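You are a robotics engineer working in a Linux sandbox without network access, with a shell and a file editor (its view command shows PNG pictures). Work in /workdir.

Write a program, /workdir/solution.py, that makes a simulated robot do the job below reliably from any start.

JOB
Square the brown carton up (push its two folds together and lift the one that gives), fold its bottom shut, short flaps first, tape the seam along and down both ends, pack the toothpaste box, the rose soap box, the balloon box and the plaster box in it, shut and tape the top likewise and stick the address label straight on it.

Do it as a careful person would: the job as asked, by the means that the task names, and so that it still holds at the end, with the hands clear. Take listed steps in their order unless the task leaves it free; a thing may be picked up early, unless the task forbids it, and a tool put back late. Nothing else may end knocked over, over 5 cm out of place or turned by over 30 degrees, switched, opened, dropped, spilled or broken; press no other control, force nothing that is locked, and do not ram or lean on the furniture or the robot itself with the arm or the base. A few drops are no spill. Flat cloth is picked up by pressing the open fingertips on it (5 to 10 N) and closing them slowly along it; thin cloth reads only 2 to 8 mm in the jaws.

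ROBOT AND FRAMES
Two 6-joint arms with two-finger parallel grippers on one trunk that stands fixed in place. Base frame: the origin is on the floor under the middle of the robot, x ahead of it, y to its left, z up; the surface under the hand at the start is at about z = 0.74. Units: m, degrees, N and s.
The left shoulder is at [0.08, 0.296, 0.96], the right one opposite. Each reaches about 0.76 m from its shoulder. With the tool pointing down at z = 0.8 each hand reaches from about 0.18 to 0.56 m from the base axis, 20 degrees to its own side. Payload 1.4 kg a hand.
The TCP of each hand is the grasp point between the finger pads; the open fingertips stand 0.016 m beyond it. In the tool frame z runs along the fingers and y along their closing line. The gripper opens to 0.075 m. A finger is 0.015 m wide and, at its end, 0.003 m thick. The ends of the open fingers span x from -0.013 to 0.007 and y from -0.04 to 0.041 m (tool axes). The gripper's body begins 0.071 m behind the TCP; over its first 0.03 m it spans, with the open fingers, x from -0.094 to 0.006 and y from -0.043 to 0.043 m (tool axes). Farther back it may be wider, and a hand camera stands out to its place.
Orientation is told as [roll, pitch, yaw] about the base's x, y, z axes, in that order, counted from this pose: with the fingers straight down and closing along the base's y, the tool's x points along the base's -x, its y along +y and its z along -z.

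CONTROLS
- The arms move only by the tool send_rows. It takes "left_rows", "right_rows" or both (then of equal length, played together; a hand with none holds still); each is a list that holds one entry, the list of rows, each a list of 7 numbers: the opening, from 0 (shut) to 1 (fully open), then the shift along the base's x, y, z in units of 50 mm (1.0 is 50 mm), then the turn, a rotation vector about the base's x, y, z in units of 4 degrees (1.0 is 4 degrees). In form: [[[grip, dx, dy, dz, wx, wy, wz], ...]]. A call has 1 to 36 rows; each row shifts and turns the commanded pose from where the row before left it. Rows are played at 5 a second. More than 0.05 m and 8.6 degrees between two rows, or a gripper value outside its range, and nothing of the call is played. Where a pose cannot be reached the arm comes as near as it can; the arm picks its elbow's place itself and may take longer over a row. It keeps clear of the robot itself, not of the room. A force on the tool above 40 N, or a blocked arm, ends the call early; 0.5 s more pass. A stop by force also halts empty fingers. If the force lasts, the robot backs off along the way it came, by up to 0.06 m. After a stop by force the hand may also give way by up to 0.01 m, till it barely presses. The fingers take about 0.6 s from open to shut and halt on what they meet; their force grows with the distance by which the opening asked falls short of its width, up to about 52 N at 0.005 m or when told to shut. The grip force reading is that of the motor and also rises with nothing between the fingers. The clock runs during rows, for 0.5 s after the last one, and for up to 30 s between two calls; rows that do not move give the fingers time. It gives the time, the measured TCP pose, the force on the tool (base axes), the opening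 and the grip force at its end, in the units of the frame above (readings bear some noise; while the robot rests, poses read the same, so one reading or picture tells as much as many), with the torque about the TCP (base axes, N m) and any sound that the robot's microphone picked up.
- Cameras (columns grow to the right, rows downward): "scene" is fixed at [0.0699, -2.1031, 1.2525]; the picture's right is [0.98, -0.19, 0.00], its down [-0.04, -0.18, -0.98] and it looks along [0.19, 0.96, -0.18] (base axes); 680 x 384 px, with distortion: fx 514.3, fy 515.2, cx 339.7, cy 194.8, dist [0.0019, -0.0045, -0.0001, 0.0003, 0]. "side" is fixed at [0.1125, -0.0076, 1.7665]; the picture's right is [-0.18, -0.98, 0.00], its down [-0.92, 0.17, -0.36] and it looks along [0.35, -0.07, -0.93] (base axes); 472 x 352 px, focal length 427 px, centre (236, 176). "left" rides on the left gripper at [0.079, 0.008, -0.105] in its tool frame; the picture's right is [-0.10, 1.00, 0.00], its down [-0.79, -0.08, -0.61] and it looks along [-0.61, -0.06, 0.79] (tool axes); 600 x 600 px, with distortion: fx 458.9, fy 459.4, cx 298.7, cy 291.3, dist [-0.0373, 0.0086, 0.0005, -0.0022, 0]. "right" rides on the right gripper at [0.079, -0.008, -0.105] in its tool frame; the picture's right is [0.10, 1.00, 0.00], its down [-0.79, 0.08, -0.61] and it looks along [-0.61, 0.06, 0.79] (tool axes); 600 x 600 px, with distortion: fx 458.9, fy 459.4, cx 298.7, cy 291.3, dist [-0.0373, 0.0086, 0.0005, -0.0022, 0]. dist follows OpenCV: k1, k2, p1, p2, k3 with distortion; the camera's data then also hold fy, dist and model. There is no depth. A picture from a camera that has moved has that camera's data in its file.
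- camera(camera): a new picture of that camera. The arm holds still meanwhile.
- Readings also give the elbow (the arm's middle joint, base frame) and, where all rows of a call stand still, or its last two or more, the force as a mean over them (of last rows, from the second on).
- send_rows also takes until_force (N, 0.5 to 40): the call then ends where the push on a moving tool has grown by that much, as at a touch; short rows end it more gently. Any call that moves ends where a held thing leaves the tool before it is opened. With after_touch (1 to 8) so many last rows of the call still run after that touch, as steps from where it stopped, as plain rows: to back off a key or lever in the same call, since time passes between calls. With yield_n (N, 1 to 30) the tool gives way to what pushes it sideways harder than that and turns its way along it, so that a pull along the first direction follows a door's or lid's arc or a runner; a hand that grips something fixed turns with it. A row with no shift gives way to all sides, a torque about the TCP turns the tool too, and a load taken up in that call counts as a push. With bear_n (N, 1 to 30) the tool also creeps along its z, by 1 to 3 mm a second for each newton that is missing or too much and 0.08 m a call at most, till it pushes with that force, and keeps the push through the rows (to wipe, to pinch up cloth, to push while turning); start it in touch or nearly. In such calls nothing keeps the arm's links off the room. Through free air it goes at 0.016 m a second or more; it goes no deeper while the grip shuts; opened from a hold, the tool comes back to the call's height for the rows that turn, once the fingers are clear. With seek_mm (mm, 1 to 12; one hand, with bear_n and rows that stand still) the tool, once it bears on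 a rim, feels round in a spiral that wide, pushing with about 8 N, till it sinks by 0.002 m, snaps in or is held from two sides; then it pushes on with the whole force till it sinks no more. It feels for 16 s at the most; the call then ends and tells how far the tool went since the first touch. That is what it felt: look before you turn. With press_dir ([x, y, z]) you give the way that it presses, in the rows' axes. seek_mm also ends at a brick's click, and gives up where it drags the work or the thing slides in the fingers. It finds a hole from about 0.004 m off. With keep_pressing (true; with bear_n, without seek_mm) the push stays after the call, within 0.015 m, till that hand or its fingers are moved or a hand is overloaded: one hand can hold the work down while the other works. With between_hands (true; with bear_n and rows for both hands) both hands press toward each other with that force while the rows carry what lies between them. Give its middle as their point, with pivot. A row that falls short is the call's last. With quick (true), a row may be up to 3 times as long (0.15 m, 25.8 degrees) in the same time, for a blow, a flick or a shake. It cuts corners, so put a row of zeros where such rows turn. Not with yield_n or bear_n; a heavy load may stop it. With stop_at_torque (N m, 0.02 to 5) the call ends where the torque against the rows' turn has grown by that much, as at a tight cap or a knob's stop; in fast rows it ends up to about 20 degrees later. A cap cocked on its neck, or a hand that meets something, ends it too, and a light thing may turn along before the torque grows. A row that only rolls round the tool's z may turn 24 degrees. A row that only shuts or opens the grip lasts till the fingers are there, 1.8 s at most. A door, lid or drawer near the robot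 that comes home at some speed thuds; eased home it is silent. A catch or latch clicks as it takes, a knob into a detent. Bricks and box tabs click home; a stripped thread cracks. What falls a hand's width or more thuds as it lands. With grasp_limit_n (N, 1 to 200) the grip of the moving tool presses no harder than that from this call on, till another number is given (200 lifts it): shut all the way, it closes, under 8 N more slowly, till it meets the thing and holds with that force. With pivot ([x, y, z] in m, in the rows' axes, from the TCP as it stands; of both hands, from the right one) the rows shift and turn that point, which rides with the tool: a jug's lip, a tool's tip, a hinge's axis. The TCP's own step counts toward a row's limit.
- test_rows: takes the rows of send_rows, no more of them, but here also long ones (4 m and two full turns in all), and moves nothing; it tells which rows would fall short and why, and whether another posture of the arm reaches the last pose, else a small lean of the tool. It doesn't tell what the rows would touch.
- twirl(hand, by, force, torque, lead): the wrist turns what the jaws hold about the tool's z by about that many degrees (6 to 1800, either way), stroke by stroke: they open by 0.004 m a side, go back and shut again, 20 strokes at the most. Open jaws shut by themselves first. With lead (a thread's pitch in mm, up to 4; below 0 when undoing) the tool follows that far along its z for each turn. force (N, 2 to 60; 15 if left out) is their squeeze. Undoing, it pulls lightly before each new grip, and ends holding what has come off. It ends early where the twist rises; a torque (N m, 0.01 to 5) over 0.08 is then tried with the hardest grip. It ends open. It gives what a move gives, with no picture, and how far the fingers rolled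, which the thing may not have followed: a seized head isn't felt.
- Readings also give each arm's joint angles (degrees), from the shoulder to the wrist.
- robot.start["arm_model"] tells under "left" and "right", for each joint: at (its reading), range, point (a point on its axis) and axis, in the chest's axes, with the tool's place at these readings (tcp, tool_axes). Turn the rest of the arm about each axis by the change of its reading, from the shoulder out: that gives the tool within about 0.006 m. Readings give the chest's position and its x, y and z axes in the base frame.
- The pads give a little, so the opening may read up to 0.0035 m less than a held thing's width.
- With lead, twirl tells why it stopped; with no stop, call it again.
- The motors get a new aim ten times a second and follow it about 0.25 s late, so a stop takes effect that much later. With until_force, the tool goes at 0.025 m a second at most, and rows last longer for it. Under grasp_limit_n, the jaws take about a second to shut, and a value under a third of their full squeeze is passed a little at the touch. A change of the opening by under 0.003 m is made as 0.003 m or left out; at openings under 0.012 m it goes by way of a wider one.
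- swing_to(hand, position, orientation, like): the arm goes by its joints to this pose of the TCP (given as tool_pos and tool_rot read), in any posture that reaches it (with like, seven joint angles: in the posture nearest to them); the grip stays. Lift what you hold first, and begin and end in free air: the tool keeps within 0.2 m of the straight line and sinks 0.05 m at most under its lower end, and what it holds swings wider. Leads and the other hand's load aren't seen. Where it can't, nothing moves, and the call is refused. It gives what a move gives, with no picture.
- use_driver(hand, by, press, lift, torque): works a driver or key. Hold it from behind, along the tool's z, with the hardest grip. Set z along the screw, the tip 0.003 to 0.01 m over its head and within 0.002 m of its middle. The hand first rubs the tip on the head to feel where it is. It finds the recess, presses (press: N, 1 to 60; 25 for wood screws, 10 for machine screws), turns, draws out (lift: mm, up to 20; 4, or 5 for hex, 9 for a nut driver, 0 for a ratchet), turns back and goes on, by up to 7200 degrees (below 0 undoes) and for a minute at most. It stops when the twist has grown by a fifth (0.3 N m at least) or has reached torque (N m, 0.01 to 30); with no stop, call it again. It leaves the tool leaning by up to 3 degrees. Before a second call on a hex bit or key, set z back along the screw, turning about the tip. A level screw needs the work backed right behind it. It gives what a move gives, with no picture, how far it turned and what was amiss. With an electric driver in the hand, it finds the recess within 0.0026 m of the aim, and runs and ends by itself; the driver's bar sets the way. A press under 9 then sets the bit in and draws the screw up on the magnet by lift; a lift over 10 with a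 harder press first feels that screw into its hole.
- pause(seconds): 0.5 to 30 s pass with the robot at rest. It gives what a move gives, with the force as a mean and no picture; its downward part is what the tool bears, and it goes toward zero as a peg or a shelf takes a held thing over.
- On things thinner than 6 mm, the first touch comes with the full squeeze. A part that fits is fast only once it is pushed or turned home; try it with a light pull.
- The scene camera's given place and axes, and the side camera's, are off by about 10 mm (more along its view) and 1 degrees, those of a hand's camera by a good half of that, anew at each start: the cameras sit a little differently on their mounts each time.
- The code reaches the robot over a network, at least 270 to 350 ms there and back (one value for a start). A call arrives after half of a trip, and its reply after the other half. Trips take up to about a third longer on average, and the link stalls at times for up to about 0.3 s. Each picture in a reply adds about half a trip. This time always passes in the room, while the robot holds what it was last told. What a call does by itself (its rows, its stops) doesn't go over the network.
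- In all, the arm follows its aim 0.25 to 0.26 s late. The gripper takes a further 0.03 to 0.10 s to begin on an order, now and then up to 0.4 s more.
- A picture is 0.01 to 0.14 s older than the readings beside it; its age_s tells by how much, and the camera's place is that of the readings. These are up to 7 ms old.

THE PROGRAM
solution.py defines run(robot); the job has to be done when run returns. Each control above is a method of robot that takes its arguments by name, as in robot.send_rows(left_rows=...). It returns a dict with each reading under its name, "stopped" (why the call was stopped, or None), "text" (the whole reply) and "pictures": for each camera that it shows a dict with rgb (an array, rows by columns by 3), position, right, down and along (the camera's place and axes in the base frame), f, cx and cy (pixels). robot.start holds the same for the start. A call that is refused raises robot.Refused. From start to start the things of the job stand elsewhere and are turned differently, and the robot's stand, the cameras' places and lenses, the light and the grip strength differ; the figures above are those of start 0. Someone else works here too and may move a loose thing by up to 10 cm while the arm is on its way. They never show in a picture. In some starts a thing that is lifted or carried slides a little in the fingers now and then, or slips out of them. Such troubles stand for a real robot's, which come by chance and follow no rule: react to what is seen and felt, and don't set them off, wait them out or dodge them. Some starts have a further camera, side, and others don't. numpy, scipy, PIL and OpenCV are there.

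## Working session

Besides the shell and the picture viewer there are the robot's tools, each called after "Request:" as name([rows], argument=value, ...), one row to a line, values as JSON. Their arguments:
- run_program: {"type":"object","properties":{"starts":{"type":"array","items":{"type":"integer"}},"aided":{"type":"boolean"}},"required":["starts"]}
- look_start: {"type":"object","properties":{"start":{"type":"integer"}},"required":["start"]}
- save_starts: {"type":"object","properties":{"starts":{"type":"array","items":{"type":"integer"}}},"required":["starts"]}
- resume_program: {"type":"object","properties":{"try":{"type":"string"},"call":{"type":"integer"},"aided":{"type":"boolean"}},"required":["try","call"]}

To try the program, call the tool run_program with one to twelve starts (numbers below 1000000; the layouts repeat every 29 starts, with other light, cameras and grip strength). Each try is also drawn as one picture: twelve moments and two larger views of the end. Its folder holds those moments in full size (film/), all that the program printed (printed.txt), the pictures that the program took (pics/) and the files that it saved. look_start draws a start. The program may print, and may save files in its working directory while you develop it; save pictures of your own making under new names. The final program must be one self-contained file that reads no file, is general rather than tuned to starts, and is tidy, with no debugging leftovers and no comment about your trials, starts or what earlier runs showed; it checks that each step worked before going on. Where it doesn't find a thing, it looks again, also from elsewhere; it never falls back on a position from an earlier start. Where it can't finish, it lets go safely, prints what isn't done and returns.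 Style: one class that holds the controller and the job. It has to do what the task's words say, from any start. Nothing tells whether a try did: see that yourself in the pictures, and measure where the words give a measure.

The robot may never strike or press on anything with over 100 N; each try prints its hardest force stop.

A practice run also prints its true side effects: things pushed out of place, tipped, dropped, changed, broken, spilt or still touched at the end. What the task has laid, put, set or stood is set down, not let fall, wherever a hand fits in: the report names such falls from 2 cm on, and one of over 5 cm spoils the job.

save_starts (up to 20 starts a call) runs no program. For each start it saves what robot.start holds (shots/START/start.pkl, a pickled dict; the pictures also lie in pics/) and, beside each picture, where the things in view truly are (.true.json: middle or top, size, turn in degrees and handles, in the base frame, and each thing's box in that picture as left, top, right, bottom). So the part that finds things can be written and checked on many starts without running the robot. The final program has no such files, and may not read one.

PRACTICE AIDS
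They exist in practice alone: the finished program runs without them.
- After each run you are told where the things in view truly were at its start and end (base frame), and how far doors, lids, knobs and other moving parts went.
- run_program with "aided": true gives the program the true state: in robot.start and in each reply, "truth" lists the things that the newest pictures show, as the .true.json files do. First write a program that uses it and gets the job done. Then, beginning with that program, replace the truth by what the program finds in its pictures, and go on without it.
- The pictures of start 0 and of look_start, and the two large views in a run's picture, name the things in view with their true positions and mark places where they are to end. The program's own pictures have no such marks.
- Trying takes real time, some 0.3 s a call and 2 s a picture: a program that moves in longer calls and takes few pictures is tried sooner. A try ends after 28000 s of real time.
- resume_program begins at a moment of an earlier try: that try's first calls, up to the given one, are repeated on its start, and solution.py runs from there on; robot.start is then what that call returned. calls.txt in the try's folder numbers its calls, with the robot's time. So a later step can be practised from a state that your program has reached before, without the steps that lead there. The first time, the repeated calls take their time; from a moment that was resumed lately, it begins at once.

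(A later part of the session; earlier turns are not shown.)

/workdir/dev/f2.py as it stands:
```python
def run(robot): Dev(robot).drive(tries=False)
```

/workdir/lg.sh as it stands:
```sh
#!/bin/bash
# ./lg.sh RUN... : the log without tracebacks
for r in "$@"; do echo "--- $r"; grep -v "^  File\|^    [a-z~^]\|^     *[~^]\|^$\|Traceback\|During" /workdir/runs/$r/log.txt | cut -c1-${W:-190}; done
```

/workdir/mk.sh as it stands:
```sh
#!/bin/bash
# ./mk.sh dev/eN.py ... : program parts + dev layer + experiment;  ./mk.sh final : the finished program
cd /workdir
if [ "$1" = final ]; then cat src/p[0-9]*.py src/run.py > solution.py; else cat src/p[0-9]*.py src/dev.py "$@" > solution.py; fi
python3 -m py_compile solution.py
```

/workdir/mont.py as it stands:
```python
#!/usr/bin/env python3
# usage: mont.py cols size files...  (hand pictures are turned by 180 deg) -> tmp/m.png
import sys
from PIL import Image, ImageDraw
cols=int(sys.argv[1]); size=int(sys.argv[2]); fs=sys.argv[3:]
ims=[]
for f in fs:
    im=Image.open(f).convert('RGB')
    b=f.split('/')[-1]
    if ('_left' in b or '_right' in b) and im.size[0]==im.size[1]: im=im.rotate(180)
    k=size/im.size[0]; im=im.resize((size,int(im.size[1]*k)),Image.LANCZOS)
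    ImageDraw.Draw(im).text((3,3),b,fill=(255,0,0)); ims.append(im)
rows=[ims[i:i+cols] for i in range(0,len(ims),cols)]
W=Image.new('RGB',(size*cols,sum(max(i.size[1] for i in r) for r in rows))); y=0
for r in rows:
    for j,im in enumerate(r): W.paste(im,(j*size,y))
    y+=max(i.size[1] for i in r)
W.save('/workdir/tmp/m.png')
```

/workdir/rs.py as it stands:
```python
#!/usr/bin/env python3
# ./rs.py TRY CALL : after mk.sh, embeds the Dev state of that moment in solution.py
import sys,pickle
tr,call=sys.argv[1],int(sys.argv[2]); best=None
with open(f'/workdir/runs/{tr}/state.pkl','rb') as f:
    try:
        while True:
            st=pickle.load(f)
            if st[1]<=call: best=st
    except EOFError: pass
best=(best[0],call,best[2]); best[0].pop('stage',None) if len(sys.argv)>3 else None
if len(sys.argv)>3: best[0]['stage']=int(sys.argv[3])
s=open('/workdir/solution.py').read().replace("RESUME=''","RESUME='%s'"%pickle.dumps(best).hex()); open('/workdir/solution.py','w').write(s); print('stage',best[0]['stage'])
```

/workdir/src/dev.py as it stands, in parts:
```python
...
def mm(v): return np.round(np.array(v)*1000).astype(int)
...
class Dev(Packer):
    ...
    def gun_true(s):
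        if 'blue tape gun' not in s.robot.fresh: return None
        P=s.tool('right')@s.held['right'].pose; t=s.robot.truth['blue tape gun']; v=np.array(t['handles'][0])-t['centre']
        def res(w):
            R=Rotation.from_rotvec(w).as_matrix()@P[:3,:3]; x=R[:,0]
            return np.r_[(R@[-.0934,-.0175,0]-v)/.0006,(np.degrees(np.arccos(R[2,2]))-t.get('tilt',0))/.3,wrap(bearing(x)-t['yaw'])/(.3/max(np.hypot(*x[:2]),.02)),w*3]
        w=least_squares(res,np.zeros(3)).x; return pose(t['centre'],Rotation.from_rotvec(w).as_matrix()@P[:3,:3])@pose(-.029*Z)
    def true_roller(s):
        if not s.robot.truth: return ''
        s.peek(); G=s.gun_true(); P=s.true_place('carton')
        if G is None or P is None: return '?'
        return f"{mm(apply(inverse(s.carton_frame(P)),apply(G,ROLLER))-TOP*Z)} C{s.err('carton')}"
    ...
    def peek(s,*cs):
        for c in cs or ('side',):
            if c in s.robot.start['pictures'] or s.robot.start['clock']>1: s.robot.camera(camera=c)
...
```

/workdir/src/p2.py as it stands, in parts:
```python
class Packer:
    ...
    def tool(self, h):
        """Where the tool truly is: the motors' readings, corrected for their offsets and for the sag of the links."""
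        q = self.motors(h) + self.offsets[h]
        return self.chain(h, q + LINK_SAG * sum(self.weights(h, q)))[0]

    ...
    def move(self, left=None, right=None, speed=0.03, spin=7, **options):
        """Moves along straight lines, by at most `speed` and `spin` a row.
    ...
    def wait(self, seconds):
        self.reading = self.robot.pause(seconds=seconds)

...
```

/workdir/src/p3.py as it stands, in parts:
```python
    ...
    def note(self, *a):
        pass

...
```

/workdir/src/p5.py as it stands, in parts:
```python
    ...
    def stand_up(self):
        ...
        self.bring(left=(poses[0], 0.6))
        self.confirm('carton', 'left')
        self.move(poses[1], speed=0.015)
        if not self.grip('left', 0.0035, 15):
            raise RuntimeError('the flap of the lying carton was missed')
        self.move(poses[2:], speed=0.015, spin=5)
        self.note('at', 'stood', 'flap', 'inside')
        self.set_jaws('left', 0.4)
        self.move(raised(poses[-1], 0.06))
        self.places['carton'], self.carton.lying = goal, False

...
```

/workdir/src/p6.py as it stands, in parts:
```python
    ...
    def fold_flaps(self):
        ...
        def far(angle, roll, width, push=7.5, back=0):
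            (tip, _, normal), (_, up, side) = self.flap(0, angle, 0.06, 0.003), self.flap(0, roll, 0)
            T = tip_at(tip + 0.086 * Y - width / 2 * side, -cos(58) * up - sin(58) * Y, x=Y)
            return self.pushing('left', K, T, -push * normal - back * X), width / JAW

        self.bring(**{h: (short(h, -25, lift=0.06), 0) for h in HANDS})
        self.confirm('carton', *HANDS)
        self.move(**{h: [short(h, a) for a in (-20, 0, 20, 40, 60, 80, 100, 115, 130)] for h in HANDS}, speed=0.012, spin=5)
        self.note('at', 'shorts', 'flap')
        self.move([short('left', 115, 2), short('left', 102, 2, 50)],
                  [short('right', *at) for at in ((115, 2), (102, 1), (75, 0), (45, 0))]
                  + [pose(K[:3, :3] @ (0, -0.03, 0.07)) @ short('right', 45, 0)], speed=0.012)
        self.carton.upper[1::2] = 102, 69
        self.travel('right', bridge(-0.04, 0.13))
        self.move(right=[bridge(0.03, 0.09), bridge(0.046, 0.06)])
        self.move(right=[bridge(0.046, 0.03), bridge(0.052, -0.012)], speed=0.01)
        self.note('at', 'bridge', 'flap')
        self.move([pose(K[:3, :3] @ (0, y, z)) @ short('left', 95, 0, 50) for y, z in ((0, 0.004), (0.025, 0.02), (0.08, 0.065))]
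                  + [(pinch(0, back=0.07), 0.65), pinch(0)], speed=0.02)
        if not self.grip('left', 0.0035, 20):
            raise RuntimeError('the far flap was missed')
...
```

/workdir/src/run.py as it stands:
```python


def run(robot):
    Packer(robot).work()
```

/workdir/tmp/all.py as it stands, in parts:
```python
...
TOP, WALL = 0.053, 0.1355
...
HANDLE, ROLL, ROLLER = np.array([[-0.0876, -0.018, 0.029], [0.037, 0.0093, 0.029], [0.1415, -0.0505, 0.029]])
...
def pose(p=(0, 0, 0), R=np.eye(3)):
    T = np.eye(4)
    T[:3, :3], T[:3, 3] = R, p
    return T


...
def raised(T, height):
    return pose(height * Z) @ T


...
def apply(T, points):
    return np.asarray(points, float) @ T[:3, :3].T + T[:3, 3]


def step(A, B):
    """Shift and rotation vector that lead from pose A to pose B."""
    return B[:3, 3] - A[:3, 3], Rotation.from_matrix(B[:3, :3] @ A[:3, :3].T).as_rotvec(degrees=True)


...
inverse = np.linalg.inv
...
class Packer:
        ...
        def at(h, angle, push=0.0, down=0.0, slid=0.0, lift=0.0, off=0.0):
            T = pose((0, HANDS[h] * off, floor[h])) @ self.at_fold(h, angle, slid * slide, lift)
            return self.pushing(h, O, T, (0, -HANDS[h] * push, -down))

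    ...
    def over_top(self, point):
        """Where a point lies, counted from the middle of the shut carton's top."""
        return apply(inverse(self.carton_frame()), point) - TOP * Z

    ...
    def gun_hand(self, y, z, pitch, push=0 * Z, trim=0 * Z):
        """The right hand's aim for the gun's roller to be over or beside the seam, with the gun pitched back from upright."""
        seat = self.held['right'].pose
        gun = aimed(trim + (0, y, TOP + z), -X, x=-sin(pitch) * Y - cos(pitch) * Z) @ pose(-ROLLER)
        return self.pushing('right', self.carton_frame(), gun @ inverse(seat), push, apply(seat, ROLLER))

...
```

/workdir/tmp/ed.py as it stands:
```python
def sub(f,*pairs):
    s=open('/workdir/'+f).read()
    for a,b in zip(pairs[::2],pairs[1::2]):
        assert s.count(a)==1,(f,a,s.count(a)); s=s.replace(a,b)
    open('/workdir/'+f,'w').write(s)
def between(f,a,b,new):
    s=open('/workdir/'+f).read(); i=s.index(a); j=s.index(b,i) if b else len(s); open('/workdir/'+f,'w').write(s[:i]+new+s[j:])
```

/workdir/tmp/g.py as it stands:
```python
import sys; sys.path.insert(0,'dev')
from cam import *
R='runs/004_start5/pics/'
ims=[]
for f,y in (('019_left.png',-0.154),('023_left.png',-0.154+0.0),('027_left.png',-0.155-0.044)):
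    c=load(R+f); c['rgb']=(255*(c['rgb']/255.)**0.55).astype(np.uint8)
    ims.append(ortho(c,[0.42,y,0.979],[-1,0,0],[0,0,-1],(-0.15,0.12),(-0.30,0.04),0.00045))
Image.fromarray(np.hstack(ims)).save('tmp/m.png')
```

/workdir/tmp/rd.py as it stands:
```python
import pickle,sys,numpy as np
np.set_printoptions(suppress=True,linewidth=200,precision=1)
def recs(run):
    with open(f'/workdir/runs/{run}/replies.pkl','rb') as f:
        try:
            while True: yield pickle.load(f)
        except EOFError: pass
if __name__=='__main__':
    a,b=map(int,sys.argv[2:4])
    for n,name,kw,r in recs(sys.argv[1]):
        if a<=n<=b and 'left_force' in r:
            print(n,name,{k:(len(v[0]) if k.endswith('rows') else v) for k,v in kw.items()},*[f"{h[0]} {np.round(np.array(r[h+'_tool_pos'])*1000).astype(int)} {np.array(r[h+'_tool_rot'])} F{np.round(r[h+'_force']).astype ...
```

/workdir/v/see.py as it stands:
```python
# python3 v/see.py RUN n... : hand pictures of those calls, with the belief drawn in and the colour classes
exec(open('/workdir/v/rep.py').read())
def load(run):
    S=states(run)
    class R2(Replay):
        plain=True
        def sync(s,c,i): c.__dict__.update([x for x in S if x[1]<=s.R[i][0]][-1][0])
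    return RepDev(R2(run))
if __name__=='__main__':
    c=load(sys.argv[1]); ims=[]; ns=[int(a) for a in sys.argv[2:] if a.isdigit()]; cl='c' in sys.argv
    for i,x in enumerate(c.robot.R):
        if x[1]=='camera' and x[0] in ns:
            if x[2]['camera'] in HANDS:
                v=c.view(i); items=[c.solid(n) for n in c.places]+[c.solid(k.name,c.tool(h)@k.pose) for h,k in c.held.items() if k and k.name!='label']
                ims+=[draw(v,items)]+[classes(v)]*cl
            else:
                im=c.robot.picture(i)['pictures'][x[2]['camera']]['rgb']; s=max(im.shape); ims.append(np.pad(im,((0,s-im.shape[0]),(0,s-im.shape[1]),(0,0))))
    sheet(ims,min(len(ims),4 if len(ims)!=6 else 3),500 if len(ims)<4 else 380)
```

```bash
cd /workdir && cat > tmp/e.py <<'EOF'
exec(open('/workdir/tmp/ed.py').read())
sub('src/p6.py',"        self.note('at', 'shorts', 'flap')\n","        self.wait(5)\n        self.note('at', 'shorts', 'flap')\n","= 102, 69","= 102, 78")
sub('src/p5.py',"self.move(raised(poses[-1], 0.06))","self.move(raised(poses[-1] @ pose(-0.05 * Z), 0.025))")
EOF
python3 tmp/e.py;  ./mk.sh dev/f2.py; ./rs.py 071_start3 144 4
```

```text
stage 4
```

Request:
resume_program(try="071_start3", call=14, aided=true)

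```text
start 3: the program ran to its end; ended at 32 s after 3 calls; force stops 0; side effects: none; picture: runs/072_start3/film.png
truly, at the start (base frame, m): toothpaste box middle [0.31, 0.191, 0.756], turned 104.0 degrees; brown carton inside top [0.405, -0.005, 0.828], turned -90.0 degrees; rose soap box middle [0.419, 0.245, 0.755], turned 168.0 degrees; balloon box middle [0.351, 0.367, 0.758], turned 138.0 degrees; plaster box middle [0.335, -0.37, 0.753], turned -93.0 degrees; address label middle [0.535, 0.24, 0.815], turned -90.0 degrees; blue tape gun middle [0.484, -0.441, 0.769], turned 10.0 degrees; brown carton right bottom flap middle [0.36, -0.21, 0.745], turned to -0.0 degrees (shut 90.0, open 0.0); brown carton back bottom flap middle [0.356, -0.175, 0.752], turned to 0.0 degrees (shut 90.0, open 0.0); brown carton right wall middle [0.45, -0.21, 0.745], turned to 2.0 degrees (shut 90.0, open 0.0); brown carton back wall middle [0.45, -0.175, 0.752], turned to 178.0 degrees (shut 90.0, open 0.0); brown carton right top flap middle [0.54, -0.21, 0.745], turned to -0.0 degrees (shut 90.0, open 0.0); brown carton back top flap middle [0.544, -0.175, 0.752], turned to 0.0 degrees (shut 90.0, open 0.0)
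truly, at the end (base frame, m): toothpaste box middle [0.31, 0.191, 0.756], turned 104.0 degrees; brown carton inside top [0.405, -0.005, 0.828], turned -90.0 degrees; rose soap box middle [0.419, 0.245, 0.755], turned 168.0 degrees; balloon box middle [0.351, 0.367, 0.758], turned 138.0 degrees; plaster box middle [0.335, -0.37, 0.753], turned -93.0 degrees; address label middle [0.535, 0.24, 0.815], turned -90.0 degrees; brown carton front top flap middle [0.544, -0.005, 0.742], turned to 0.0 degrees (shut 90.0, open 0.0); brown carton back top flap middle [0.544, -0.175, 0.752], turned to 0.0 degrees (shut 90.0, open 0.0); brown carton left top flap middle [0.54, 0.03, 0.749], turned to 0.0 degrees (shut 90.0, open 0.0); brown carton back wall middle [0.45, -0.175, 0.752], turned to 178.0 degrees (shut 90.0, open 0.0); brown carton left wall middle [0.45, 0.03, 0.749], turned to 2.0 degrees (shut 90.0, open 0.0); brown carton right top flap middle [0.54, -0.21, 0.745], turned to -0.0 degrees (shut 90.0, open 0.0); brown carton right wall middle [0.45, -0.21, 0.745], turned to 2.0 degrees (shut 90.0, open 0.0); brown carton front bottom flap middle [0.356, -0.005, 0.742], turned to 0.0 degrees (shut 90.0, open 0.0); brown carton back bottom flap middle [0.356, -0.175, 0.752], turned to 0.0 degrees (shut 90.0, open 0.0); brown carton left bottom flap middle [0.36, 0.03, 0.749], turned to 0.0 degrees (shut 90.0, open 0.0)
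truly, parts that move: brown carton right bottom flap turns from 90 (shut) to 0 (open) degrees: -0 at the start, -0 to -0 on the way, -0 at the end; brown carton back bottom flap turns from 90 (shut) to 0 (open) degrees: 0 at the start, 0 to 0 on the way, 0 at the end; brown carton right wall turns from 90 (shut) to 0 (open) degrees: 2 at the start, 2 to 2 on the way, 2 at the end; brown carton back wall turns from 90 (shut) to 0 (open) degrees: 178 at the start, 178 to 178 on the way, 178 at the end; brown carton right top flap turns from 90 (shut) to 0 (open) degrees: -0 at the start, -0 to -0 on the way, -0 at the end; brown carton back top flap turns from 90 (shut) to 0 (open) degrees: 0 at the start, 0 to 0 on the way, 0 at the end; brown carton left wall turns from 90 (shut) to 0 (open) degrees: 2 at the start, 2 to 2 on the way, 2 at the end; brown carton front top flap turns from 90 (shut) to 0 (open) degrees: 0 at the start, 0 to 0 on the way, 0 at the end
crash in fold the bottom shut #145
```

Request:
resume_program(try="071_start3", call=144, aided=true)

```text
start 3: the program ran to its end; ended at 485 s after 59 calls; force stops 0; side effects: sa carton front bottom is still touched; picture: runs/073_start3/film.png
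truly, at the start (base frame, m): toothpaste box middle [0.31, 0.191, 0.756], turned 104.0 degrees; brown carton inside top [0.405, -0.005, 0.828], turned -90.0 degrees; rose soap box middle [0.419, 0.245, 0.755], turned 168.0 degrees; balloon box middle [0.351, 0.367, 0.758], turned 138.0 degrees; plaster box middle [0.335, -0.37, 0.753], turned -93.0 degrees; address label middle [0.535, 0.24, 0.815], turned -90.0 degrees; blue tape gun middle [0.484, -0.441, 0.769], turned 10.0 degrees; brown carton right bottom flap middle [0.36, -0.21, 0.745], turned to -0.0 degrees (shut 90.0, open 0.0); brown carton back bottom flap middle [0.356, -0.175, 0.752], turned to 0.0 degrees (shut 90.0, open 0.0); brown carton right wall middle [0.45, -0.21, 0.745], turned to 2.0 degrees (shut 90.0, open 0.0); brown carton back wall middle [0.45, -0.175, 0.752], turned to 178.0 degrees (shut 90.0, open 0.0); brown carton right top flap middle [0.54, -0.21, 0.745], turned to -0.0 degrees (shut 90.0, open 0.0); brown carton back top flap middle [0.544, -0.175, 0.752], turned to 0.0 degrees (shut 90.0, open 0.0)
truly, at the end (base frame, m): brown carton middle [0.374, -0.145, 0.876], turned -73.0 degrees; toothpaste box middle [0.444, 0.4, 0.756], turned -60.0 degrees; brown carton inside top [0.457, -0.12, 0.921], turned -73.0 degrees; rose soap box middle [0.543, 0.399, 0.755], turned 121.0 degrees; balloon box middle [0.351, 0.367, 0.758], turned 138.0 degrees; plaster box middle [0.442, -0.573, 0.753], turned -150.0 degrees; address label middle [0.535, 0.24, 0.815], turned -90.0 degrees; brown carton front bottom flap middle [0.416, -0.132, 0.927], turned to 89.8 degrees (shut 90.0, open 0.0); brown carton back bottom flap middle [0.497, -0.101, 0.927], turned to 89.8 degrees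 (shut 90.0, open 0.0); brown carton right bottom flap middle [0.478, -0.193, 0.923], turned to 89.7 degrees (shut 90.0, open 0.0); brown carton left bottom flap middle [0.436, -0.041, 0.923], turned to 89.7 degrees (shut 90.0, open 0.0); brown carton back wall middle [0.539, -0.089, 0.876], turned to 87.9 degrees (shut 90.0, open 0.0); brown carton right wall middle [0.492, -0.234, 0.876], turned to 92.1 degrees (shut 90.0, open 0.0); brown carton front top flap middle [0.374, -0.145, 0.783], turned to -0.1 degrees (shut 90.0, open 0.0); brown carton back top flap middle [0.539, -0.089, 0.783], turned to 0.2 degrees (shut 90.0, open 0.0); brown carton right top flap middle [0.491, -0.233, 0.787], turned to 0.4 degrees (shut 90.0, open 0.0)
truly, parts that move: brown carton right bottom flap turns from 90 (shut) to 0 (open) degrees: -0 at the start, -0.1 to 129 on the way, 89.7 at the end; brown carton back bottom flap turns from 90 (shut) to 0 (open) degrees: 0 at the start, -6.7 to 90.3 on the way, 89.8 at the end; brown carton right wall turns from 90 (shut) to 0 (open) degrees: 2 at the start, 2 to 92.1 on the way, 92.1 at the end; brown carton back wall turns from 90 (shut) to 0 (open) degrees: 178 at the start, 87.9 to 178 on the way, 87.9 at the end; brown carton right top flap turns from 90 (shut) to 0 (open) degrees: -0 at the start, -0 to 0.4 on the way, 0.4 at the end; brown carton back top flap turns from 90 (shut) to 0 (open) degrees: 0 at the start, -3.8 to 0.8 on the way, 0.2 at the end; brown carton left bottom flap turns from 90 (shut) to 0 (open) degrees: 0.3 at the start, 0.3 to 128.7 on the way, 89.7 at the end; brown carton left wall turns from 90 (shut) to 0 (open) degrees: 90.9 at the start, 88.4 to 92.1 on the way, 92.1 at the end
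crash in tape the bottom #201
```

```bash
cd /workdir && ./lg.sh 073_start3
```

```text
--- 073_start3
== 4 fold the bottom shut #144 t349
   #148 carton [ 457 -107] 8 err [9 0]-0.0 sd 0.4 0.1 n 371 ev 1.00
     form 0 [-2  0  0  0] bbf:-2 fbf:0 ftf:1 lbf:0 ltf:-0 rbf:-0 rw:89
   #152 carton [ 457 -107] 8 err [9 0]0.1 sd 1.4 0.2 n 184 ev 1.00
   #152 confirm carton 1.00 184 [0 0] 0.2
   #154 shorts l tip[476 -25 894] F[ 0 -1  2] w0 r tip[ 499 -180  895] F[1 2 2] w0 bbf:-2 btf:1 fbf:0 lbf:129 rbf:129 rtf:-0
   #159 bridge l tip[474 -33 915] F[ 0 -1  1] w0 r tip[442 -56 916] F[ 1 -1  3] w0 bbf:-2 btf:1 fbf:0 ftf:1 lbf:106 rbf:103
   #163 lean l tip[487 -15 961] F[2 3 7] w3 r tip[442 -54 917] F[-2 -2  2] w0 bbf:46 btf:1 fbf:0 ftf:1 lbf:99 rbf:103
   #167 near l tip[460 -20 958] F[1 0 6] w32 r tip[ 424 -117  930] F[0 4 6] w0 bbf:52 fbf:90 ftf:2 lbf:90 rbf:90 rtf:-0
   #169 far l tip[447 -18 927] F[ 0  1 15] w56 r tip[ 424 -118  930] F[-2  3  5] w0 bbf:88 btf:-4 fbf:90 ftf:3 lbf:90 rbf:90
   #176 carton [ 463 -117] 17 err [ 8 -1]0.2 sd 0.4 0.1 n 450 ev 1.00
     form -1 [49 87 50 87] bbf:48 fbf:52 ftf:1 lbf:89 ltf:-0 rbf:89 rw:92
== 5 tape the bottom #176 t429
   #180 carton [ 463 -114] 17 err [8 2]0.5 sd 0.3 0.2 n 373 ev 1.00
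     form -2 [49 83 51 87] bbf:48 fbf:52 lbf:89 ltf:-0 rbf:89 rtf:-0 rw:92
   #182 tape gun [ 341 -521] 40 err [ 8 -1]-0.3 sd 0.3 0.3 n 121 ev 0.90
   #185 tape gun [ 341 -522] 39 err [ 8 -2]-0.8 sd 0.3 0.2 n 30 ev 1.00
   #185 confirm tape gun 1.00 30 [ 0 -1] -0.5
   #192 gauge [-2  0  0] [ 0.  -0.2 -0.1] sd [3.3 1.8 4.8] [1.5 3.9 1.2] 5
   #194 carton [ 463 -116] 17 err [8 0]0.1 sd 0.8 0.3 n 125 ev 1.00
   #194 confirm carton 1.00 125 [ 0 -2] -0.4
   #197 roll [-160  -50] miss [2 2 3] [ 0  0 -2] true [   4 -156  -39] C[7 2]0.6
   #199 roll [-136  -50] miss [1 6 5] [ 1 -6 -4] rip true [   1 -135  -39] C[7 2]0.6
   STOP #201 stopped in row 8 (right hand): the held thing left the tool; the commanded pose is now the measured one
RuntimeError: stopped in row 8 (right hand): the held thing left the tool; the commanded pose is now the measured one
ValueError: stopped in row 8 (right hand): the held thing left the tool; the commanded pose is now the measured one
crash in tape the bottom #201
```

```bash
cd /workdir && python3 tmp/rd.py 073_start3 186 201 | cut -c1-220; python3 v/see.py 073_start3 191 192 198 200 202 203
```

```text
186 send_rows {'right_rows': 1} l [ 321  424 1063] [  2.5 -45.1  22.1] F[ 1 -1  0] w75 r [ 308 -550  803] [  -3.     1.8 -138.6] F[-2  1  1] w49 
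187 send_rows {'right_rows': 10, 'until_force': 10} l [ 321  424 1063] [  2.5 -45.1  22.1] F[0 1 0] w75 r [ 308 -552  762] [  -3.1    1.8 -138.7] F[1 0 1] w49 
188 send_rows {'right_rows': 2, 'grasp_limit_n': 200} l [ 321  424 1063] [  2.5 -45.1  22.1] F[-1  0  0] w75 r [ 308 -553  761] [  -3.     1.9 -138.8] F[1 0 2] w22 
189 send_rows {'right_rows': 4} l [ 321  424 1063] [  2.5 -45.1  22.1] F[0 0 0] w75 r [ 310 -554  822] [  -2.9    2.3 -138.6] F[ 1  0 -5] w22 
190 send_rows {'right_rows': 34} l [ 321  424 1063] [  2.5 -45.1  22.1] F[0 0 0] w75 r [ 542 -336 1158] [ 48.3 -87.8 -29.9] F[ 2  0 -3] w22 
193 send_rows {'left_rows': 19} l [ 459 -130 1035] [  4.8 -46.8 -75.6] F[0 1 0] w70 r [ 542 -336 1158] [ 48.2 -87.8 -29.8] F[ 1  0 -4] w22 
195 send_rows {'left_rows': 2} l [ 460 -132  995] [  2.3 -42.8 -74.7] F[-2  2 -2] w70 r [ 542 -336 1158] [ 48.3 -87.8 -29.9] F[ 0  0 -3] w22 
196 send_rows {'left_rows': 14} l [ 457 -125  939] [ -0.1 -37.4 -73.4] F[-2  0 20] w70 r [ 542 -336 1158] [ 48.3 -87.8 -29.9] F[ 0  0 -4] w22 
197 send_rows {'right_rows': 6} l [ 458 -125  939] [ -0.1 -37.4 -73.4] F[-1  2 21] w70 r [ 533 -307 1066] [ 53.4 -87.7 -34.7] F[ 0  0 -2] w22 
199 send_rows {'right_rows': 9} l [ 458 -125  939] [ -0.1 -37.4 -73.4] F[-1  1 21] w70 r [ 525 -280 1066] [ 57.6 -87.3 -37.8] F[ 1 -6 -4] w22 
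201 send_rows {'right_rows': 8} l [ 462 -132  947] [  1.  -40.  -74.4] F[-1 -1  3] w70 r [ 514 -254 1127] [ 89.8 -80.5 -65.7] F[-1  0  1] w0 stopped in row 8 (right hand):
```

View /workdir/tmp/m.png

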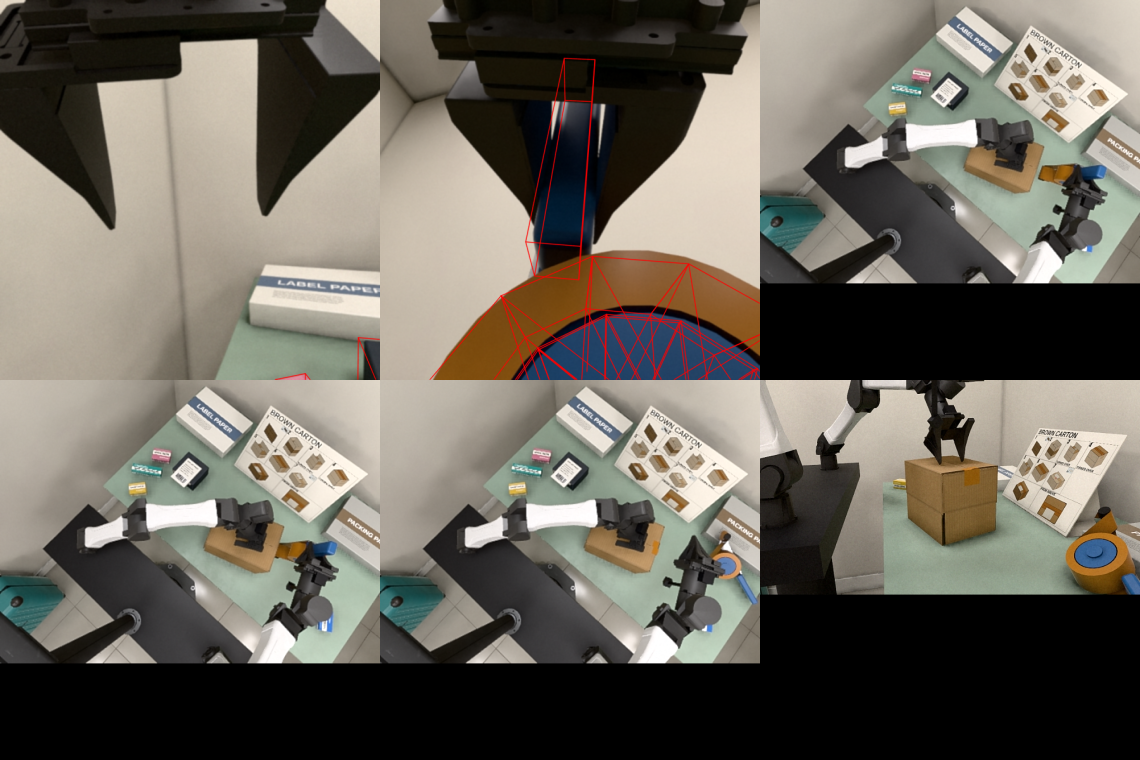

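```bash
cd /workdir && cat dev/tape.py | head -50; cat > dev/f6.py <<'EOF'
def run(robot):
    c=Dev(robot); out=sys.stdout; sys.stdout=open('log.txt','w',buffering=1); trim=np.array([-.002,.006,0])
    try:
        for z in (-.04,-.03,-.02,-.012,-.004,.005):
            c.move(right=c.gun_hand(-WALL,z,-3,7*Y,trim),speed=.007); c.peek('scene')
            t=c.true_roller(); G=c.gun_true(); d=step(c.tool('right')@c.held['right'].pose,G)
            print(z,c.at('right'),'read',mm(c.over_top(apply(c.tool('right')@c.held['right'].pose,ROLLER))),'true',t,'gun true-read',mm(d[0]),d[1],c.reading['right_finger_force'],*re.findall('heard: (.*)',c.reading['text']))
    except Exception: traceback.print_exc(file=sys.stdout)
EOF
./mk.sh dev/f6.py; ./rs.py 073_start3 199 5
```

```text
PARK=aimed([.42,.40,1.12],-Z*.8+X*.3-Y*.5,x=Y-X)
def tape(c,C,u,g0=-88,g1=-76,K=dict(e=.05,lam=50,az=-62,ro=-15)):
    H=grasp(0,1); c.load['right']=(4.7,apply(inverse(H),[.02,0,0])); T=bearing(u); f=np.cross(u,Z); B=np.array([u,f,Z])
    off=np.zeros(3); trim=np.zeros(3)
    read=lambda: B@(apply(c.tool('right')@inverse(H),ROLLER)-C)
    def G(e,z,g,F=(0,0)):
        p=np.array([e,0,z])-off+trim; P=gun(C+p[1]*f,T,p[0],p[2],g)
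        return c.pushing('right',P@H,F[0]*u-F[1]*Z,apply(P,ROLLER))
    def true():
        c.pic('side'); Cn=np.array(c.truth['brown carton inside']['top']); Cn[2]=C[2]
        return B@(apply(gun_true(c,c.tool('right')@inverse(H)),ROLLER)-Cn)
    def fix(): off[1]=true()[1]-read()[1]
    def go(tag,*ws,speed=.007):
        c.move(right=[G(*w) for w in ws],speed=speed,spin=5); r=read()+off; trim[1]-=.7*r[1]
        snd=re.findall('heard: (.*)',c.reading['text']); print(tag,mm(r),mm(true()),np.round(c.force('right')).astype(int),*snd,c.brief('inside','back bottom')); return r
    c.swing(right=G(-.19,.04,3),pace=.7); c.move(right=G(-.15,.04,3)); fix()
    go('air',(-.17,.02,3),(-.16,-.05,3),speed=.02)
    r=go('press',(-.1355,-.05,3),(-.1355,-.05,3,(7,0))); off[0]=-.1355-r[0]
    go('up',(-.1355,-.02,3,(7,0)),(-.1355,.005,3,(7,0)))
    go('hover',(-.13,.03,0),(-.112,.028,-3)); fix()
    r=go('land',(-.112,.012,-3),(-.112,.012,-3,(0,8))); off[2]=.012-r[2]
    go('roll',(-.07,.012,-3,(1,9)))
    go('firm',(-.07,.012,-3,(0,15)))
    c.move(left=[hold(c,C,u,-.03,0,0),hold(c,C,u,.02,.03,0),hold(c,C,u,.25,.05,0,50)],speed=.02); c.swing(left=PARK)
    go('roll',(-.035,.012,-20,(1,14))); go('roll',(.0,.012,-40,(1,10))); fix()
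    go('roll',(.045,.012,-55,(1,8))); go('roll',(.09,.012,-68,(1,8))); fix()
    r=go('roll',(.10,.012,-68,(1,8))); off[2]+=.012-r[2]
    go('drop',(.125,.012,-68,(1,7)),(.145,.012,-68,(1,6)))
    go('hang',(.15,-.008,g0))
    c.swing(left=cross_hold(c,C,u,.10,**K)); c.move(left=[cross_hold(c,C,u,.02,**K),cross_hold(c,C,u,0,5,**K),cross_hold(c,C,u,0,25,**K)],speed=.012); print(c.at('left'))
    fix(); go('near',(.143,-.008,g0))
    go('press',(.1355,-.008,g0),(.1355,-.008,g0,(-7,0)))
    go('down',(.1355,-.055,g1,(-7,0)))
    go('off',(.16,-.055,g1))
    c.move(left=[cross_hold(c,C,u,0,0,**K),cross_hold(c,C,u,.10,**K)]); c.swing(left=PARK)
    go('away',(.19,.0,-60),(.19,.10,-45),speed=.03); go('away',(-.3,.15,-20),speed=.03)
stage 5
```

Request:
resume_program(try="073_start3", call=199, aided=true)

```text
start 3: the program ran to its end; ended at 483 s after 3 calls; force stops 0; side effects: sa plasters on the floor; sa carton back bottom is still touched; sa carton front bottom is still touched; picture: runs/074_start3/film.png
truly, at the start (base frame, m): toothpaste box middle [0.31, 0.191, 0.756], turned 104.0 degrees; brown carton inside top [0.405, -0.005, 0.828], turned -90.0 degrees; rose soap box middle [0.419, 0.245, 0.755], turned 168.0 degrees; balloon box middle [0.351, 0.367, 0.758], turned 138.0 degrees; plaster box middle [0.335, -0.37, 0.753], turned -93.0 degrees; address label middle [0.535, 0.24, 0.815], turned -90.0 degrees; blue tape gun middle [0.484, -0.441, 0.769], turned 10.0 degrees; brown carton right bottom flap middle [0.36, -0.21, 0.745], turned to -0.0 degrees (shut 90.0, open 0.0); brown carton back bottom flap middle [0.356, -0.175, 0.752], turned to 0.0 degrees (shut 90.0, open 0.0); brown carton right wall middle [0.45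, -0.21, 0.745], turned to 2.0 degrees (shut 90.0, open 0.0); brown carton back wall middle [0.45, -0.175, 0.752], turned to 178.0 degrees (shut 90.0, open 0.0); brown carton right top flap middle [0.54, -0.21, 0.745], turned to -0.0 degrees (shut 90.0, open 0.0); brown carton back top flap middle [0.544, -0.175, 0.752], turned to 0.0 degrees (shut 90.0, open 0.0)
truly, at the end (base frame, m): brown carton middle [0.378, -0.151, 0.876], turned -73.0 degrees; toothpaste box middle [0.444, 0.4, 0.756], turned -60.0 degrees; rose soap box middle [0.543, 0.399, 0.755], turned 121.0 degrees; balloon box middle [0.351, 0.367, 0.758], turned 138.0 degrees; address label middle [0.535, 0.24, 0.815], turned -90.0 degrees; brown carton front bottom flap middle [0.419, -0.138, 0.931], turned to 84.7 degrees (shut 90.0, open 0.0); brown carton back bottom flap middle [0.502, -0.107, 0.931], turned to 84.5 degrees (shut 90.0, open 0.0); brown carton right bottom flap middle [0.482, -0.199, 0.924], turned to 89.6 degrees (shut 90.0, open 0.0); brown carton left bottom flap middle [0.439, -0.047, 0.924], turned to 89.6 degrees (shut 90.0, open 0.0); brown carton back wall middle [0.543, -0.095, 0.876], turned to 88.0 degrees (shut 90.0, open 0.0); brown carton right wall middle [0.496, -0.24, 0.876], turned to 92.0 degrees (shut 90.0, open 0.0); brown carton front top flap middle [0.378, -0.151, 0.783], turned to -0.1 degrees (shut 90.0, open 0.0); brown carton right top flap middle [0.495, -0.24, 0.787], turned to -0.8 degrees (shut 90.0, open 0.0); leaflet middle [0.829, -0.09, 0.873], turned -90.0 degrees; label feeder middle [0.561, 0.24, 0.777], turned -90.0 degrees
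truly, parts that move: brown carton right bottom flap turns from 90 (shut) to 0 (open) degrees: -0 at the start, -0.1 to 129 on the way, 89.6 at the end; brown carton back bottom flap turns from 90 (shut) to 0 (open) degrees: 0 at the start, -1.5 to 90.3 on the way, 84.5 at the end; brown carton right wall turns from 90 (shut) to 0 (open) degrees: 2 at the start, 2 to 92.1 on the way, 92 at the end; brown carton back wall turns from 90 (shut) to 0 (open) degrees: 178 at the start, 87.9 to 178 on the way, 88 at the end; brown carton right top flap turns from 90 (shut) to 0 (open) degrees: -0 at the start, -0.8 to -0 on the way, -0.8 at the end; brown carton back top flap turns from 90 (shut) to 0 (open) degrees: 0 at the start, -3.8 to 0.8 on the way, 0.1 at the end; brown carton left bottom flap turns from 90 (shut) to 0 (open) degrees: 0.3 at the start, 0.3 to 128.7 on the way, 89.6 at the end; brown carton front bottom flap turns from 90 (shut) to 0 (open) degrees: 0 at the start, 0 to 90.3 on the way, 84.7 at the end
```

```bash
cd /workdir && ./lg.sh 074_start3; ./mont.py 3 450 runs/074_start3/pics/*scene.png
```

```text
--- 074_start3
TypeError: 'NoneType' object is not subscriptable
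```

View /workdir/tmp/m.png

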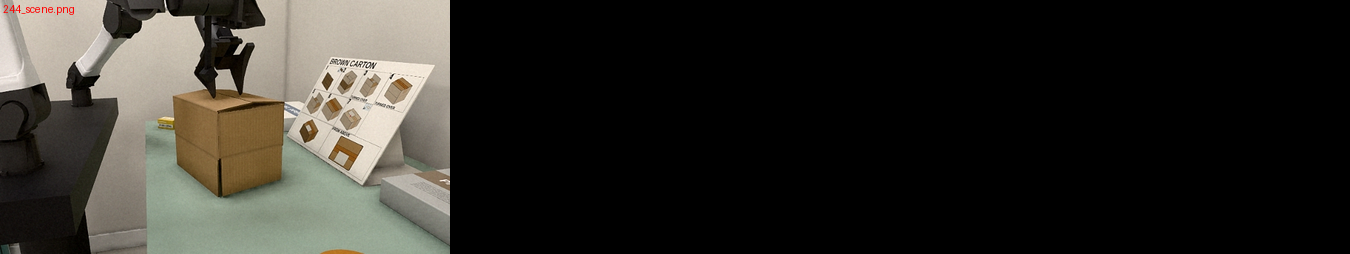

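```bash
cd /workdir && python3 tmp/rd.py 074_start3 0 300 | cut -c1-220; tail -22 runs/074_start3/calls.txt; tail -22 runs/073_start3/calls.txt; cat runs/074_start3/printed.txt; ls runs/074_start3 runs/074_start3/film
```

```text
0 start {} l [ 464 -135  951] [  1.4 -40.9 -74.8] F[ 2 -1  6] w70 r [ 518 -259 1072] [ 89.  -79.9 -64.8] F[0 0 1] w0 
200 send_rows {'right_rows': 2} l [ 464 -135  951] [  1.4 -40.9 -74.8] F[1 0 6] w70 r [ 514 -252 1082] [ 89.3 -79.9 -64.5] F[ 0  0 -2] w0 
181 439.6 s send_rows
182 440.0 s camera
183 444.7 s send_rows
184 447.1 s send_rows
185 447.4 s camera
186 448.8 s send_rows
187 451.6 s send_rows
188 453.2 s send_rows
189 454.8 s send_rows
190 462.7 s send_rows
191 463.5 s camera
192 464.1 s camera
193 469.0 s send_rows
194 469.4 s camera
195 471.1 s send_rows
196 474.7 s send_rows
197 477.4 s send_rows
198 477.6 s camera
199 480.4 s send_rows
200 481.6 s send_rows
201 482.0 s camera
202 482.5 s camera
182 440.0 s camera
183 444.7 s send_rows
184 447.1 s send_rows
185 447.4 s camera
186 448.8 s send_rows
187 451.6 s send_rows
188 453.2 s send_rows
189 454.8 s send_rows
190 462.7 s send_rows
191 463.5 s camera
192 464.1 s camera
193 469.0 s send_rows
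194 469.4 s camera
195 471.1 s send_rows
196 474.7 s send_rows
197 476.9 s send_rows
198 477.2 s camera
199 479.9 s send_rows
200 480.2 s camera
201 483.4 s send_rows
202 483.7 s camera
203 484.2 s camera
runs/074_start3:
calls.txt
film
film.png
log.txt
pics
printed.txt
replies.pkl
solution.py
state.pkl

runs/074_start3/film:
00_347s.png
01_368s.png
02_368s.png
03_389s.png
04_411s.png
05_411s.png
06_433s.png
07_433s.png
08_463s.png
09_482s.png
10_482s.png
11_483s.png
```

View /workdir/runs/074_start3/film.png

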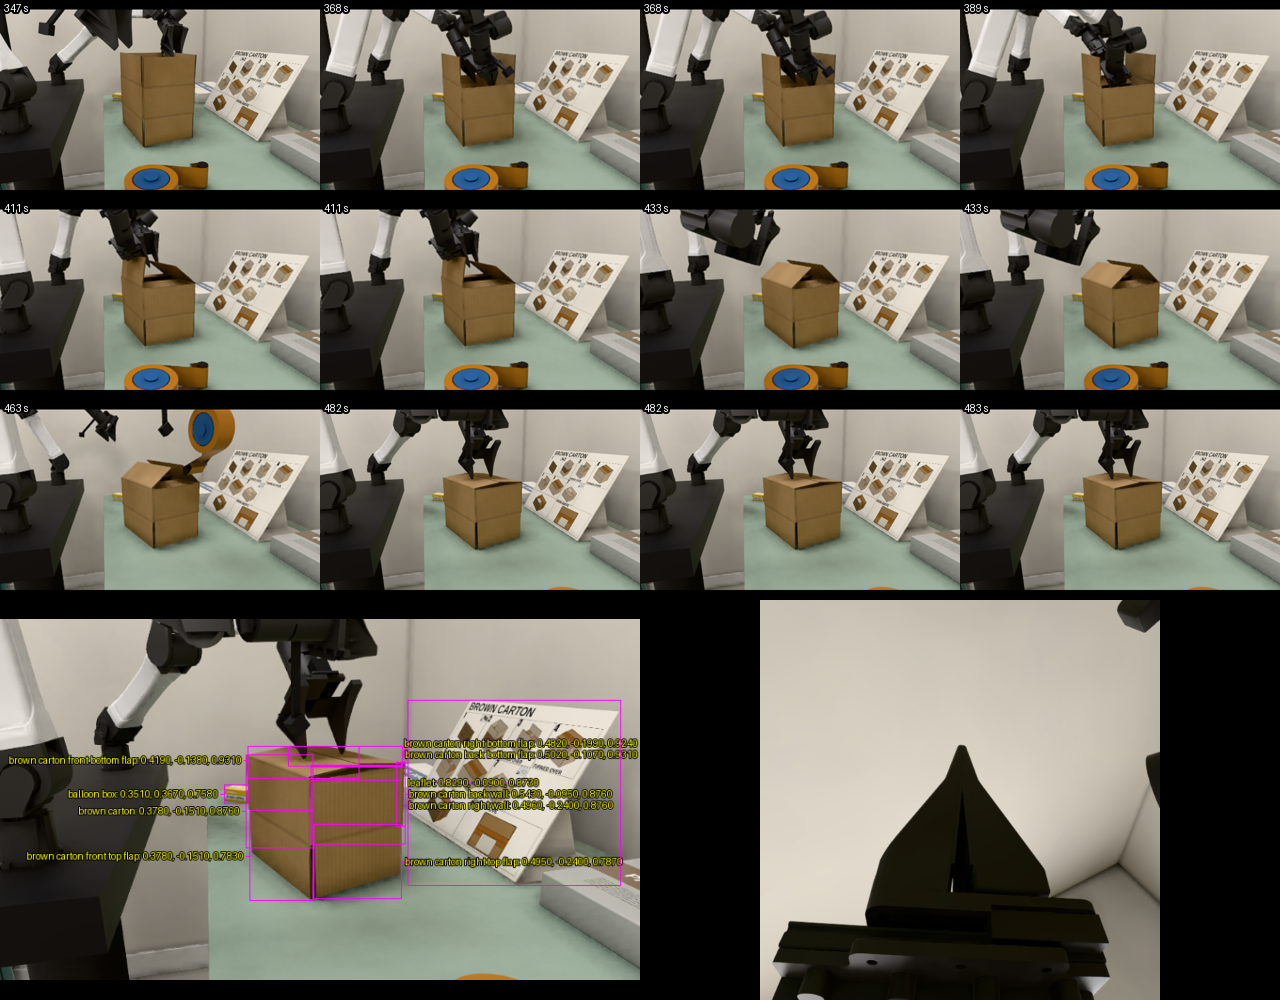

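```bash
cd /workdir && python3 - <<'EOF'
exec(open('tmp/rd.py').read().split("if __name__")[0])
for run,a,b in (('073_start3',186,201),('074_start3',0,0),('069_start3',74,83)):
  for n,name,kw,r in recs(run):
    if a<=n<=b and 'right_finger_force' in r: print(run,n,r['right_finger_force'],r['right_gripper_width'],r['right_wrist_torque'],r['right_force'],[l for l in r['text'].split('\n') if l.startswith(('heard','stop'))])
EOF
cat dev/t.py | head -40; grep -n "def grasp" -A6 dev/g.py
```

```text
073_start3 186 0.2 0.0488 [0.05, 0.03, -0.01] [-1.6, 0.7, 0.6] []
073_start3 187 0.0 0.0488 [0.02, 0.02, 0.04] [1.0, -0.1, 0.8] []
073_start3 188 57.9 0.0218 [0.06, 0.2, -0.01] [1.1, -0.4, 1.8] []
073_start3 189 57.7 0.0218 [-0.28, 0.19, 0.02] [0.7, 0.1, -5.3] []
073_start3 190 58.0 0.0218 [0.1, 0.04, -0.02] [1.6, -0.1, -3.0] []
073_start3 193 58.1 0.0218 [0.04, 0.02, -0.03] [1.0, 0.0, -4.0] []
073_start3 195 57.6 0.0218 [0.06, 0.0, -0.03] [0.5, 0.0, -3.1] []
073_start3 196 57.9 0.0218 [0.1, -0.02, 0.02] [0.0, -0.3, -3.6] []
073_start3 197 58.0 0.0218 [0.08, 0.02, 0.03] [0.3, -0.4, -2.4] []
073_start3 199 57.7 0.0218 [-1.07, -0.3, 0.14] [1.0, -5.8, -3.9] ['heard: rip']
073_start3 201 44.8 0.0 [0.01, -0.02, 0.02] [-0.6, 0.2, 0.6] ['heard: rip, snap, thud', 'stopped in row 8 (right hand): the held thing left the tool; the commanded pose is now the measured one']
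074_start3 0 44.3 0.0 [-0.02, -0.04, -0.03] [-0.3, 0.1, 1.1] []
069_start3 75 0.0 0.0499 [0.03, 0.05, 0.02] [0.7, -0.5, 0.8] []
069_start3 76 0.0 0.0499 [-0.03, 0.04, 0.01] [-1.5, 0.4, 1.2] []
069_start3 77 58.0 0.0218 [0.08, -0.05, -0.04] [0.1, 0.0, -0.1] []
069_start3 78 58.2 0.0218 [-0.13, 0.3, 0.01] [-0.2, -0.2, -4.5] []
069_start3 79 58.2 0.0218 [-0.29, 0.19, -0.04] [-1.0, 1.3, -4.5] []
069_start3 80 57.5 0.0218 [-0.29, 0.25, -0.02] [-0.4, -0.6, -3.8] []
069_start3 81 57.6 0.0218 [-0.08, 0.23, -0.01] [-0.1, -0.3, 1.0] ["stopped in row 6 (right hand): the force on the tool changed by as much as was asked; the commanded pose now lies on the row's line, as far along as the tool got"]
069_start3 82 57.4 0.0218 [-0.08, 0.29, 0.06] [-0.6, -0.1, 1.4] []
069_start3 83 0.0 0.0328 [-0.07, -0.05, 0.01] [0.6, 0.8, 5.2] []
def tp(c,C,u):
    H=grasp(0,1); c.load['right']=(4.7,apply(inverse(H),[.02,0,0])); T=bearing(u); f=np.cross(u,Z)
    def G(e,dz,g,F=(0,0),s=0):
        P=gun(C+s*f,T,e,dz,g); return c.pushing('right',P@H,F[0]*u-F[1]*Z,apply(P,ROLLER))
    def rep(tag,*cs):
        P=c.tool('right')@inverse(H); r=apply(P,ROLLER)-C; c.pic('side',*cs)
        print(tag,'e,f,z',mm([r@u,r@f,r[2]]),'g',round(np.degrees(np.arctan2(P[:3,0]@u,-P[2,0]))),np.round(c.force('right')).astype(int),c.brief('inside','front bottom','back bottom'),*[n for n in c.fresh if 'tape' in n and 'gun' not in n])
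        return r@u,r[2]
    return G,rep,f
def hold(c,C,u,e,z=0,F=0,lam=40,gap=.07):
    return c.pushing('left',aimed(C+e*u+z*Z,-Z*cos(lam)-u*sin(lam),x=u)@pose(-TIP*Z),-F*Z),gap/.075
GUNB=np.array([[.044,.0105,0,.057],[.1415,-.0505,.015,.016],[.1415,-.0505,-.015,.016],[.105,-.03,0,.03]]+[[x,-.0175,0,.022] for x in (-.14,-.11,-.08,-.05,-.02)])
def cross_hold(c,C,u,z=0,F=0,e=.02,lam=35,az=-30,ro=90):
    f=np.cross(u,Z); d=u*cos(az)+f*sin(az)
    return c.pushing('left',aimed(C+e*u+z*Z,-Z*cos(lam)-d*sin(lam),x=d)@turn(Z,ro)@pose(-TIP*Z),-F*Z),.5
def gun_true(c,P):
    t=c.truth['blue tape gun']; v=np.array(t['handles'][0])-t['centre']
    def res(w):
        R=Rotation.from_rotvec(w).as_matrix()@P[:3,:3]; x=R[:,0]
        return np.r_[(R@[-.0934,-.0175,0]-v)/.0006,(np.degrees(np.arccos(R[2,2]))-t.get('tilt',0))/.3,wrap(bearing(x)-t['yaw'])/(.3/max(np.hypot(*x[:2]),.02)),w*3]
    w=least_squares(res,np.zeros(3)).x; return pose(t['centre'],Rotation.from_rotvec(w).as_matrix()@P[:3,:3])
def tp2(c,C,u):
    H=grasp(0,1); c.load['right']=(4.7,apply(inverse(H),[.02,0,0])); T=bearing(u); f=np.cross(u,Z)
    def G(e,dz,g,F=(0,0),s=0,roll=0,yaw=0):
        P=gun(C+s*f,T,e,dz,g); r=apply(P,ROLLER); P=turn(Z,yaw,r)@turn(u,roll,r)@P; return c.pushing('right',P@H,F[0]*u-F[1]*Z,r)
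    def desc(P):
        r=apply(P,ROLLER)-C; a=-P[:3,2]
        return f"{mm([r@u,r@f,r[2]])} g{np.degrees(np.arctan2(P[:3,0]@u,-P[2,0])):.0f} ro{-np.degrees(np.arcsin(a[2])):.1f} ya{np.degrees(np.arcsin(a@u)):.1f}"
    def rep(tag,*cs):
        P=c.tool('right')@inverse(H); snd=re.findall('heard: (.*)',c.reading['text']); c.pic('side'); tr=desc(gun_true(c,P)) if 'blue tape gun' in c.fresh else ''
        if cs: c.pic(*cs)
        print(tag,'read',desc(P),'true',tr,'F',np.round(c.force('right')).astype(int),*snd,c.brief('inside'))
    return G,rep,f
4:def grasp(tilt,flip,xg=-.05):
5-    z=-Z*cos(tilt)+X*sin(tilt); return aimed([xg,-.0175,-.024],z,x=X if flip else -X)@pose(-TIP*Z)
6-ROLLER=np.array([.1415,-.0505,0])
7-def gun(C,T,e,dz,g):
8-    t=level(T); return aimed(C+e*t+dz*Z,np.cross(Z,t),x=-Z*cos(g)+t*sin(g))@pose(-ROLLER)
9-def gunpose(c,G):
10-    for cam in ('side','right','scene'):
```

```bash
cd /workdir && cat > dev/f6.py <<'EOF'
def run(robot):
    c=Dev(robot); out=sys.stdout; sys.stdout=open('log.txt','w',buffering=1)
    def show(k):
        c.peek(); G=c.gun_true(); P=c.tool('right')@c.held['right'].pose
        d=step(np.eye(4),inverse(P)@G) if G is not None else (0*Z,0*Z)
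        print(k,'t%.1f'%c.reading['clock'],c.at('right'),'gun true-read',mm(d[0]),d[1],c.reading['right_finger_force'],*re.findall('heard: (.*)',c.reading['text']))
    try:
        show('start')
        for k in range(10):
            c.move(right=[c.gun_hand(-.17,.02,-3),c.gun_hand(-.165,-.05,-3)],speed=.02); show(k)
            c.move(right=[c.gun_hand(-.19,.04,-3)],speed=.02); show(k)
    except Exception: traceback.print_exc(file=sys.stdout)
EOF
./mk.sh dev/f6.py; ./rs.py 073_start3 190 5
```

```text
stage 5
```

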